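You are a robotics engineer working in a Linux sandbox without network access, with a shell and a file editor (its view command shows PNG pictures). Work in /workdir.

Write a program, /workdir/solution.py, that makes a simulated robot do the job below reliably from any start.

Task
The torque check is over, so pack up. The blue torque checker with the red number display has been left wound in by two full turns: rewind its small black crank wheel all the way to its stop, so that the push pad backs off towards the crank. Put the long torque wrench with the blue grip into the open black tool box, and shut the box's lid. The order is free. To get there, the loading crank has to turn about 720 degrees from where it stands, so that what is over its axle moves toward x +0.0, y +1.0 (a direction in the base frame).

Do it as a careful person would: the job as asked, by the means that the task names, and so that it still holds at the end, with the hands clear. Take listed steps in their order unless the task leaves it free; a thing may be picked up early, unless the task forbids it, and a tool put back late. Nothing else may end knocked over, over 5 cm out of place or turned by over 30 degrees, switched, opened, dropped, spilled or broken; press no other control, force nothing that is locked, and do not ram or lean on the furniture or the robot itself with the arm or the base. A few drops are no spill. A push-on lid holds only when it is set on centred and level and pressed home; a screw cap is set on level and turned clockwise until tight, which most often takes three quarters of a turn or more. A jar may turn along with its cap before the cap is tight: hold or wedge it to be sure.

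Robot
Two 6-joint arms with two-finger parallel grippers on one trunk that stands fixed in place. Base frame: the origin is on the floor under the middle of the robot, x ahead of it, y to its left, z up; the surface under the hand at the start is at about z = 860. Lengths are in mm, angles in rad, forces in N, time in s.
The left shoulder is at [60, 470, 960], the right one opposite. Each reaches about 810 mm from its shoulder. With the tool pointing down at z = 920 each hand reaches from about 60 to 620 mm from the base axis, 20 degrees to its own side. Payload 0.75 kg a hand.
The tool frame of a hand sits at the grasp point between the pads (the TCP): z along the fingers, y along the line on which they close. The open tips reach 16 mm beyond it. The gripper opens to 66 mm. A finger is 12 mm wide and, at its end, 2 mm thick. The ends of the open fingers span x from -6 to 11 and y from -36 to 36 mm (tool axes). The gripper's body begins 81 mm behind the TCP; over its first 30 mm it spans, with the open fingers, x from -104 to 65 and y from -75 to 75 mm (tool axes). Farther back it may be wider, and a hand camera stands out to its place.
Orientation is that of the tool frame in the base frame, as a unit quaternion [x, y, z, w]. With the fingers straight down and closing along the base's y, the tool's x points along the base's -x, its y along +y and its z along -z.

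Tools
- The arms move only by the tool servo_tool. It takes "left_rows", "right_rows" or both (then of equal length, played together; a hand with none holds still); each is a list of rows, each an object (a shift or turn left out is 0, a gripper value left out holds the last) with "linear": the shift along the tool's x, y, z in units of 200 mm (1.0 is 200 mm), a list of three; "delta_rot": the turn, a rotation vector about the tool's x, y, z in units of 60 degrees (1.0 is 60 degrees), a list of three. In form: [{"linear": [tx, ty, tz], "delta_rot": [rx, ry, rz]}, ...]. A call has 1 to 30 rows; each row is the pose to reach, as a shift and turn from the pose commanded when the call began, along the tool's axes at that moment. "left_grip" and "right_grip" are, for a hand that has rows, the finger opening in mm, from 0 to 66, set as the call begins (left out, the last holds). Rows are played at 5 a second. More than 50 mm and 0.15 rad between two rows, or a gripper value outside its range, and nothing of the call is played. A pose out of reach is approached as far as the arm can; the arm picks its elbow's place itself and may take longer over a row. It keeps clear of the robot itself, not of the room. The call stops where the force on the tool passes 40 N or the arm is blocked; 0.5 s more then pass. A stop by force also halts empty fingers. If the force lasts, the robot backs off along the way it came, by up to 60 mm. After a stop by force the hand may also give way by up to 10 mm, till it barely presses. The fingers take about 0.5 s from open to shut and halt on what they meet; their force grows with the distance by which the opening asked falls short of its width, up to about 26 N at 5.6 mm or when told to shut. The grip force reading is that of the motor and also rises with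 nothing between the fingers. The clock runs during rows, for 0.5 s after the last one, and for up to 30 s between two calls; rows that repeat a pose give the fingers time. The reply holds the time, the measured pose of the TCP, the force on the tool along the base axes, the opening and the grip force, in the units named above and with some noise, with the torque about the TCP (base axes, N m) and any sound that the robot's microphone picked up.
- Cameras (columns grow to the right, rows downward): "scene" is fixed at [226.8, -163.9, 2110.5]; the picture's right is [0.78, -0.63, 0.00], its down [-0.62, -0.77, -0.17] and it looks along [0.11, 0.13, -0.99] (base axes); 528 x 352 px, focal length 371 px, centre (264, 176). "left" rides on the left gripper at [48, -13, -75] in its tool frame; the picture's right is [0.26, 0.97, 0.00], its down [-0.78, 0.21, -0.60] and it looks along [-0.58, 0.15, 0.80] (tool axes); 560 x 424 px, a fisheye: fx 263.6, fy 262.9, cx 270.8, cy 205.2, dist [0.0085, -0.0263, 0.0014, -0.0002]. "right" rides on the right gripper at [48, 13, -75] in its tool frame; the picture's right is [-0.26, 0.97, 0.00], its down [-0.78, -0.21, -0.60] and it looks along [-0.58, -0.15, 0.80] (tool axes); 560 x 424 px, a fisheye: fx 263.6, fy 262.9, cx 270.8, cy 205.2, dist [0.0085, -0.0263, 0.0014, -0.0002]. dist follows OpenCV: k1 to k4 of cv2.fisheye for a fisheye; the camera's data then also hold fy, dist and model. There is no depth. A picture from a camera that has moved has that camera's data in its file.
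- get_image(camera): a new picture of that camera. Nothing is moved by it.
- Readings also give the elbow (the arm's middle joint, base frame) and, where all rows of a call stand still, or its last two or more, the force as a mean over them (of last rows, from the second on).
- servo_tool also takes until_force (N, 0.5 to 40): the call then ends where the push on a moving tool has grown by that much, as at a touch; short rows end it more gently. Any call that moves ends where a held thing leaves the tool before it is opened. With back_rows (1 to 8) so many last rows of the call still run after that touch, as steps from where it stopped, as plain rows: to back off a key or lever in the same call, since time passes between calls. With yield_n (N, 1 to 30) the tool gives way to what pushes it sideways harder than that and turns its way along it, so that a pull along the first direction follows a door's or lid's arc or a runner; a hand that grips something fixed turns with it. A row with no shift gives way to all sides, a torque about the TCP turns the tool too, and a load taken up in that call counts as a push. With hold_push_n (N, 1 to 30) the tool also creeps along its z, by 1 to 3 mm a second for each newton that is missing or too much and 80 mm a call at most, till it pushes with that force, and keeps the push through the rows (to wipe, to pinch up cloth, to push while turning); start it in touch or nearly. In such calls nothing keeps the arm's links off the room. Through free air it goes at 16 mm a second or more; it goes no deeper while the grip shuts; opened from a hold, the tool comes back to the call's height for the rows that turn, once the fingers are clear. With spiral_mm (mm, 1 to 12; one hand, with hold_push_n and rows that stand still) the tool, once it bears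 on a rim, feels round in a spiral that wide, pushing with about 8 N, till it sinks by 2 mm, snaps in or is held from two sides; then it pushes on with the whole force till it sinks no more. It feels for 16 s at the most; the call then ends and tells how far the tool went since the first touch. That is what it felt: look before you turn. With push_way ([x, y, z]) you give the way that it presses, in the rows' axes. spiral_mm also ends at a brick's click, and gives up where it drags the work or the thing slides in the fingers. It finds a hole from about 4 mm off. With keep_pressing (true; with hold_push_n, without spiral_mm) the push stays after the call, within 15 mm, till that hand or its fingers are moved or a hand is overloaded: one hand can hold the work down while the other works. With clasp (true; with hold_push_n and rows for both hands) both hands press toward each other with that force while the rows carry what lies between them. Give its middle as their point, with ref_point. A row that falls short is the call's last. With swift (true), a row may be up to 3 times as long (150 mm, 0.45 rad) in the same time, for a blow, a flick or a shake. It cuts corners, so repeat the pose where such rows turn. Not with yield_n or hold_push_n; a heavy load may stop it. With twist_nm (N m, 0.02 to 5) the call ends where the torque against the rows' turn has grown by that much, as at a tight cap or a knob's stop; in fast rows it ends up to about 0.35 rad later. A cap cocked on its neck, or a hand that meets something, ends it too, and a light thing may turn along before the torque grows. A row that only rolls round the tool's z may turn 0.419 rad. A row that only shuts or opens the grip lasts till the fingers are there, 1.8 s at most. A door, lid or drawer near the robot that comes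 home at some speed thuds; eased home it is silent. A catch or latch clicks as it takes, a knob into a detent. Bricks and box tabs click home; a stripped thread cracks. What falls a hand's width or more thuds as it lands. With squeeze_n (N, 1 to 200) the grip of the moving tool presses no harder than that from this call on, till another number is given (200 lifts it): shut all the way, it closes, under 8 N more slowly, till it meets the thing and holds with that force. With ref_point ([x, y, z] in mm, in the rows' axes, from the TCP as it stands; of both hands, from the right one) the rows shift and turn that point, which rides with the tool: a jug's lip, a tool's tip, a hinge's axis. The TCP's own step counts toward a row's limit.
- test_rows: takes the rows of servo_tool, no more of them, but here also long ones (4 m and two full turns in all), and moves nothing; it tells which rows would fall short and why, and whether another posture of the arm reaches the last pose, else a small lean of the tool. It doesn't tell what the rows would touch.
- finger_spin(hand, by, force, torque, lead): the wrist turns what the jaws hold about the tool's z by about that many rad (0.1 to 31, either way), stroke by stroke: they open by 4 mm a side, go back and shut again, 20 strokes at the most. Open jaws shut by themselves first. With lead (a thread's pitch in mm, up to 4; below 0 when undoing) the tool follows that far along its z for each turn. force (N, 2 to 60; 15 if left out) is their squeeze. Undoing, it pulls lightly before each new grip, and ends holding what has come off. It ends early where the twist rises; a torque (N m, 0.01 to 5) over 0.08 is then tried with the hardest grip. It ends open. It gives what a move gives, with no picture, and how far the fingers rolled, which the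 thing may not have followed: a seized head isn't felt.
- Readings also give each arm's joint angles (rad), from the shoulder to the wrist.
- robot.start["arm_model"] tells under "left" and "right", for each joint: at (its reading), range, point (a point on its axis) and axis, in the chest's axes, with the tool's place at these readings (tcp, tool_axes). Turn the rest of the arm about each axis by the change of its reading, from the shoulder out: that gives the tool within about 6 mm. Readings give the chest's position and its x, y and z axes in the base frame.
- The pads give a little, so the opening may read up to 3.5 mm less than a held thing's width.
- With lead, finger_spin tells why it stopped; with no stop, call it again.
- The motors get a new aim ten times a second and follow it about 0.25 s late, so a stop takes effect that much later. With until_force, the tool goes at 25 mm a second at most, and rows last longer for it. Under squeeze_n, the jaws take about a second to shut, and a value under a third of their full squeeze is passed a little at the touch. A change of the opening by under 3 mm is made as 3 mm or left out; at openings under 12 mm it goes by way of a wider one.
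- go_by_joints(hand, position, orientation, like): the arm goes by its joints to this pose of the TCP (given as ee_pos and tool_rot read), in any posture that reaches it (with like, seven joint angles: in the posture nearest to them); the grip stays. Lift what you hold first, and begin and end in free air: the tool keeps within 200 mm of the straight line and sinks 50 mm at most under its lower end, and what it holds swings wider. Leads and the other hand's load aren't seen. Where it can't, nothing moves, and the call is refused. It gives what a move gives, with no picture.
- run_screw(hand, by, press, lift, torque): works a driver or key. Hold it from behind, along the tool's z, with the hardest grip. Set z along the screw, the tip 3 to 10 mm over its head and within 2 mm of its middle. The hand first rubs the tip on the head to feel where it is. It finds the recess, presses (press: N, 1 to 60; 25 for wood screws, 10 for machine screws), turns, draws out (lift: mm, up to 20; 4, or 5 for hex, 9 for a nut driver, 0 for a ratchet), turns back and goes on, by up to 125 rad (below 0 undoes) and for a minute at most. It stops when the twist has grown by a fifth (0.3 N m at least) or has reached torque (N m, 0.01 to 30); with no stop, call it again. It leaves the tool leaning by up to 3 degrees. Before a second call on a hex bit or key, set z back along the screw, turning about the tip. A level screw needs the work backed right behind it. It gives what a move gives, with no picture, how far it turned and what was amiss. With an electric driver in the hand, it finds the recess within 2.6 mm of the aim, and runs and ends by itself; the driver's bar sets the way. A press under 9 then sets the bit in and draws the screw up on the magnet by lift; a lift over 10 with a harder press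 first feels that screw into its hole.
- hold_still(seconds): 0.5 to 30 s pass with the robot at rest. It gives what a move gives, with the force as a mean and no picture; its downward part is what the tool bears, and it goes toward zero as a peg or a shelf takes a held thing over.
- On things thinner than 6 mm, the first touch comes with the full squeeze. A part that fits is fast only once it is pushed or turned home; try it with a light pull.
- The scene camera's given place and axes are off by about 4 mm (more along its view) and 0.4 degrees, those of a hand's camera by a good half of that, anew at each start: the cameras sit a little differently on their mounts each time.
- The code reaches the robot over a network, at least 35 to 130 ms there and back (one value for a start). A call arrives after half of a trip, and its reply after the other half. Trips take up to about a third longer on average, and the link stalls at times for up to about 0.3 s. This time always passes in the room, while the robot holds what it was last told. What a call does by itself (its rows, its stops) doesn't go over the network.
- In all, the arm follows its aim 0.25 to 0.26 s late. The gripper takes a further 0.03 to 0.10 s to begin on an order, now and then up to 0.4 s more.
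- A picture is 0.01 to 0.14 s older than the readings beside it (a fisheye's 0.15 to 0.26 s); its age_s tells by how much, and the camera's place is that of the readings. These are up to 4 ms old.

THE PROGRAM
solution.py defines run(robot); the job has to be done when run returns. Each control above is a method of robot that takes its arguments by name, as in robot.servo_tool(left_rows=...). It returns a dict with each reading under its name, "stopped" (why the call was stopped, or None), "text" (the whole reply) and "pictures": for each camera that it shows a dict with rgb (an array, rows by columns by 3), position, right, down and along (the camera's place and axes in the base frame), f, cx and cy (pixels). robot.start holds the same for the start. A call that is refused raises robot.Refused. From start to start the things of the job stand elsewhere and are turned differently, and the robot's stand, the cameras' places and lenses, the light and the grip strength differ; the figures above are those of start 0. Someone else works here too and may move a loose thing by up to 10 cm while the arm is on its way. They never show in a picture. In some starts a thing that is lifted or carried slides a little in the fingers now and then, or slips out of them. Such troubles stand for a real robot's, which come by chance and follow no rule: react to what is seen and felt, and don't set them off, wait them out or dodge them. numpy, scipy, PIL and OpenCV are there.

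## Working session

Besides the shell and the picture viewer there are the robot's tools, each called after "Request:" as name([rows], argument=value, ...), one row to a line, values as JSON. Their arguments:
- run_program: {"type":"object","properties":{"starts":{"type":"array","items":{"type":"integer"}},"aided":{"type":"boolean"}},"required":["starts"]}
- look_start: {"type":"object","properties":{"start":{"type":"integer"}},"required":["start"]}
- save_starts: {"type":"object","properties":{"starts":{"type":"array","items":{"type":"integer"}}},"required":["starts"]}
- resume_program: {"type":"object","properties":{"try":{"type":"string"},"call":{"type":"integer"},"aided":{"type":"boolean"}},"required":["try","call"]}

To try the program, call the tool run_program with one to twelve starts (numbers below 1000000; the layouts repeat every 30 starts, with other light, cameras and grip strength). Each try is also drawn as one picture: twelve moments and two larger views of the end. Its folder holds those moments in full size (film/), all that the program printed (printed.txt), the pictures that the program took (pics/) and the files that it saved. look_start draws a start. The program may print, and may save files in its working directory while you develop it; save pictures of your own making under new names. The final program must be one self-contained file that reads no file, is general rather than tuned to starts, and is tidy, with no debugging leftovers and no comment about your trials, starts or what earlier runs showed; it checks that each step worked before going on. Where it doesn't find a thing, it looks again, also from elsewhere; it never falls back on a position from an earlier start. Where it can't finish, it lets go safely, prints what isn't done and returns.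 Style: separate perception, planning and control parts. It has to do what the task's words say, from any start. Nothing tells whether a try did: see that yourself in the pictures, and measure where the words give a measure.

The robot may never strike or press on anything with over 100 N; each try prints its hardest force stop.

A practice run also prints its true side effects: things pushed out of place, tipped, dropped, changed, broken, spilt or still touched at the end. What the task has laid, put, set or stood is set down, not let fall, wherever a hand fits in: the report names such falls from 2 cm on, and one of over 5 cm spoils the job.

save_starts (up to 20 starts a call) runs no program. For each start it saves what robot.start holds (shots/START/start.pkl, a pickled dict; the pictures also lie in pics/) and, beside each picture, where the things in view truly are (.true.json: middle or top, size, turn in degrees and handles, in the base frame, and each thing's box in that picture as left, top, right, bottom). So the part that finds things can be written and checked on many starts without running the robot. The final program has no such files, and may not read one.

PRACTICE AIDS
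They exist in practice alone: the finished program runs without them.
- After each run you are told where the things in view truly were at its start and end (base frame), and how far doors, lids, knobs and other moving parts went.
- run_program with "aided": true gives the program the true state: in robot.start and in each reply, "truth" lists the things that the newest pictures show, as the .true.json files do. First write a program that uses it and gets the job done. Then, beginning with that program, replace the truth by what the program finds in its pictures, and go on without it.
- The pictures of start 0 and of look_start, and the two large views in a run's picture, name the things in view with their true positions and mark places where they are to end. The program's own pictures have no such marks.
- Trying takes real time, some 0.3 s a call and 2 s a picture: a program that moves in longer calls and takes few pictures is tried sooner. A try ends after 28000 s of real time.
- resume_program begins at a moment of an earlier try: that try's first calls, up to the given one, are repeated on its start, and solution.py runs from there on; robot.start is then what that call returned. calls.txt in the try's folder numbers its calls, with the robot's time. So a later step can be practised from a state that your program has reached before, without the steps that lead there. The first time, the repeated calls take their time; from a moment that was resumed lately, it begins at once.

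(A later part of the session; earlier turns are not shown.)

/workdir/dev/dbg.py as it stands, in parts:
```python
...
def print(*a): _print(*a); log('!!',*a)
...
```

```bash
cd /workdir && for s in 148 58; do python - <<E | cut -c1-175
import re
L=open('runs/063_start$s/log.txt').read().split('\n')
i=[k for k,l in enumerate(L) if 'plan_cranking' in l][0]
print('== $s')
for l in L[i:i+(42 if $s==148 else 16)]: print(re.sub(r' +',' ',l).replace('[ ','[').replace('. ',' '))
E
done
```

```text
== 148
 # plan_cranking -11 left [30 90.]
240 l sight>grip 4 [295.6 470 1159.7] o65.9 F [7 -1 2] e1.40 W[464, 46, 877] 96/0 p0 B[454, 52] -86 L-0.0
243 l sight>travel>travel 13 [533.7 321.5 1024.7] o65.9 F [-16 3 -4] e1.20 C0.0 peg[22.7 -7.5 87.8]
 # sight_crank [576.3 265.9 911.4] a2 true [570.0, 270.0, 915.0] w156 q0.56 [576.32 265.95 911.37 0.01 -0.02 0.05 0.06]
248 l stroke>grip 4 [535.5 320.3 1025.4] o0.0 F [-15 3 -3] e1.19 C0.0 peg[24.9 -5.9 87.4]
 # route t0.1 gaps 43 -3 -3
252 l stroke>travel>travel 14 [516.3 276 1008.9] o0.0 F [15 -3 1] e1.28 C0.0 peg[-23.5 -1.3 55.4]
254 l stroke>settle>move 7 [536.3 251.5 990.6] o0.0 F [-20 18 28] e1.30 C0.0 peg[-37 15.3 21.7]
255 l stroke>relax 2 [536.3 251.4 990.9] o0.0 F [0 -1 -1] e1.30 C0.0 peg[-37.3 15.4 21.9]
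256 l stroke>move 6 [524.3 286.6 1048.5] o0.0 F [-1 -1 -9] e1.24 C0.0 peg[-37 20.1 90.6]
!! Trouble: the left arm is held back
 # route t0.1 gaps 9 9 183
260 l withdraw>travel>travel 15 [298.4 469.5 1160.6] o0.0 F [11 -2 8] e1.38 W[468, 28, 877] 93/0 p0 B[459, 34] -89 L-0.0
 # plan_cranking -11 left [30 90.]
262 l sight>grip 4 [296.9 471.4 1160.2] o65.9 F [8 -2 6] e1.39 W[468, 28, 877] 93/0 p0 B[459, 34] -89 L-0.0
265 l sight>travel>travel 13 [532.4 320.9 1024.9] o65.9 F [-15 3 -5] e1.20 C0.0 peg[21.1 -7.1 87.9]
 # sight_crank [576 266.1 911.8] a2 true [570.0, 270.0, 915.0] w152 q0.57 [575.96 266.1 911.78 0.01 -0.02 0.05 0.06]
271 l stroke>grip 4 [534.4 319.3 1026.2] o0.0 F [-12 2 -1] e1.20 C0.0 peg[23.6 -4.3 87.8]
 # route t0.1 gaps 42 -2 -2
274 l stroke>travel>travel 14 [516.3 275.4 1010 ] o0.0 F [14 -3 0] e1.28 C0.0 peg[-24.6 -1.1 56 ]
276 l stroke>settle>move 7 [529.7 248.5 953.2] o0.0 F [-9 8 6] e1.31 C0.0 peg[-20.4 0.8 -8 ]
278 l stroke>settle>move 1 [531.1 243.7 950.2] o0.0 F [-18 10 0] e1.30 C0.0 peg[-23 1.4 -13.3]
278 l stroke>settle>move 1 [530.4 243.1 949.3] o0.0 F [19 1 -1] e1.31 C0.0 peg[-23.1 0.4 -14.3]
280 l stroke>drive 3 [524.1 245.3 955.9] o0.0 F [18 -7 -2] e1.32 C0.0 peg[-24.3 -4.1 -6.8]
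281 l stroke>drive 3 [522.8 252.6 956.3] o0.0 F [18 -8 1] e1.34 C0.7 peg[-18.2 -4.6 -2.8]
282 l stroke>drive 3 [522.9 262.3 956.1] o0.0 F [14 -8 4] e1.36 C14.1 peg[-18 -4.4 -1.7]
283 l stroke>drive 3 [526.3 276.1 944.8] o0.0 F [3 -1 10] e1.38 C46.3 peg[-19.2 -1.5 -4.5]
284 l stroke>drive 3 [525.9 279.5 927.6] o0.0 F [3 -1 10] e1.42 C72.6 peg[-21.5 -2.8 -9.4]
285 l stroke>drive 3 [527.1 280.1 915.5] o0.0 F [3 0 10] e1.43 C91.6 peg[-22.2 -2.1 -11.3]
286 l stroke>relax 1 [524.6 275.3 915.4] o0.0 F [-10 3 -4] e1.43 C92.3 peg[-26.2 -4.9 -13.4]
288 l stroke>move 6 [510.5 301.5 977.9] o0.0 F [0 -1 -8] e1.41 C92.3 peg[-36.1 -7.1 54.9]
290 l sight>grip 4 [510.6 302.1 981 ] o65.9 F [-3 -1 -8] e1.40 C92.3 peg[-37.1 -6.5 57.8]
293 l sight>travel>travel 14 [531.5 311.2 1029.5] o65.9 F [-17 2 -4] e1.19 C92.3 peg[21.9 53.7 100.2]
294 l travel>settle>move 1 [532.8 312.4 1028.1] o65.9 F [6 1 5] e1.20 C92.3 peg[24.2 51.2 99.5]
295 l travel>settle>move 1 [530.2 316.9 1024.8] o65.9 F [-15 0 -5] e1.20 C92.3 peg[19.3 45.1 100.1]
 # sight_crank [572.5 269.6 914 ] a92 true [570.0, 270.0, 915.0] w153 q0.54 [572.54 269.65 913.97 0.01 -0.02 0.05 0.06]
301 l stroke>grip 4 [531 317.1 1025 ] o35.9 F [-3 0 3] e1.20 C92.3 peg[20.4 45 100.2]
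307 l stroke>travel>travel 26 [562.4 287.8 1013.3] o35.9 F [-23 5 -7] e0.82 C92.3 peg[-65.5 35.2 76.7]
310 l stroke>settle>move 12 [561.7 253.6 951.3] o35.9 F [4 0 6] e0.95 C92.3 peg[-63.4 34.3 5.9]
312 l stroke>grip 4 [561.9 252.8 950.1] o12.6 F [1 0 4] e0.95 C92.3 peg[-64 33.6 4.3]
314 l stroke>drive 5 [561.8 258.5 955.1] o12.9 F [27 -13 0] e0.95 C102.4 peg[-64.3 33.8 17.8]
315 l stroke>drive 3 [561.7 269.4 960.5] o12.9 F [27 -12 1] e0.96 C118.7 peg[-59.8 34.2 37 ]
== 58
 # plan_cranking -11 left [30 90.]
221 l sight>grip 4 [296.4 467.7 1159.7] o66.0 F [8 -1 6] e1.39 W[468, 32, 877] 94/0 p0 B[454, 52] -86 L-0.0
224 l sight>travel>travel 14 [538.9 313.5 1025.8] o66.0 F [-17 3 -4] e1.15 C0.0 peg[26.4 -0.4 84.2]
 # sight_crank [574.7 270.7 912.9] a4 true [570.0, 270.0, 915.0] w160 q0.56 [574.7 270.68 912.91 -0.01 -0.02 0.05 0.08]
230 l stroke>grip 4 [540.4 311.7 1026 ] o0.0 F [-15 3 -5] e1.15 C0.0 peg[28.2 1.7 83 ]
234 l stroke>travel>travel 15 [514.7 281.7 1010.9] o0.0 F [3 1 6] e1.29 C0.0 peg[-19.9 -2.4 60 ]
236 l stroke>settle>move 7 [533.5 256.8 990.9] o0.0 F [-22 18 26] e1.30 C0.0 peg[-32.6 13.2 25.6]
237 l stroke>relax 2 [533.2 256.8 991.1] o0.0 F [-7 3 -2] e1.30 C0.0 peg[-32.7 12.9 25.9]
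239 l stroke>move 6 [522.7 291.4 1048.1] o0.0 F [-1 -1 -9] e1.23 C0.0 peg[-32.2 17.7 93.5]
!! Trouble: the left arm is held back
242 l withdraw>travel>travel 15 [296.6 469.9 1159.5] o0.0 F [11 -2 8] e1.40 W[472, 18, 877] 91/0 p0 B[459, 39] -88 L-0.0
 # plan_cranking -11 left [30 90.]
244 l sight>grip 4 [295.3 471.2 1159.4] o66.0 F [9 0 5] e1.40 W[472, 18, 877] 91/0 p0 B[459, 39] -88 L-0.0
248 l sight>travel>travel 14 [538.4 312 1025.6] o66.0 F [-15 3 -4] e1.16 C0.0 peg[25.8 0.9 83.3]
 # sight_crank [574.6 269.6 912.9] a-2 true [570.0, 270.0, 915.0] w163 q0.56 [574.58 269.59 912.92 -0.01 -0.02 0.05 0.08]
253 l stroke>grip 4 [539.8 310.1 1025.4] o0.0 F [-12 2 -3] e1.15 C0.0 peg[27.2 3 81.9]
```

```bash
cd /workdir && cmp solution.py runs/062_start20/solution.py && cmp solution.py runs/062_start29/solution.py && echo identical; sed -n 1,20p solution.py; grep -n -i "trial\|debug\|truth\|pickle\|start [0-9]\|imread\|np.load\| open(" solution.py
```

```text
identical
"""Packs up a torque checking bench: wrench into the tool box, lid shut, crank wound back.

The file has these parts: geometry, the things' shapes, perception, planning, control and the task itself.
Lengths are in mm and angles in rad, in the robot's base frame. Poses are 4x4 matrices.
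"""
from contextlib import contextmanager
from dataclasses import dataclass, replace

import cv2
import numpy as np
from scipy.spatial.transform import Rotation

rad = np.radians
X, Y, Z = np.eye(3)


class Trouble(Exception):
    """A step did not work."""
```

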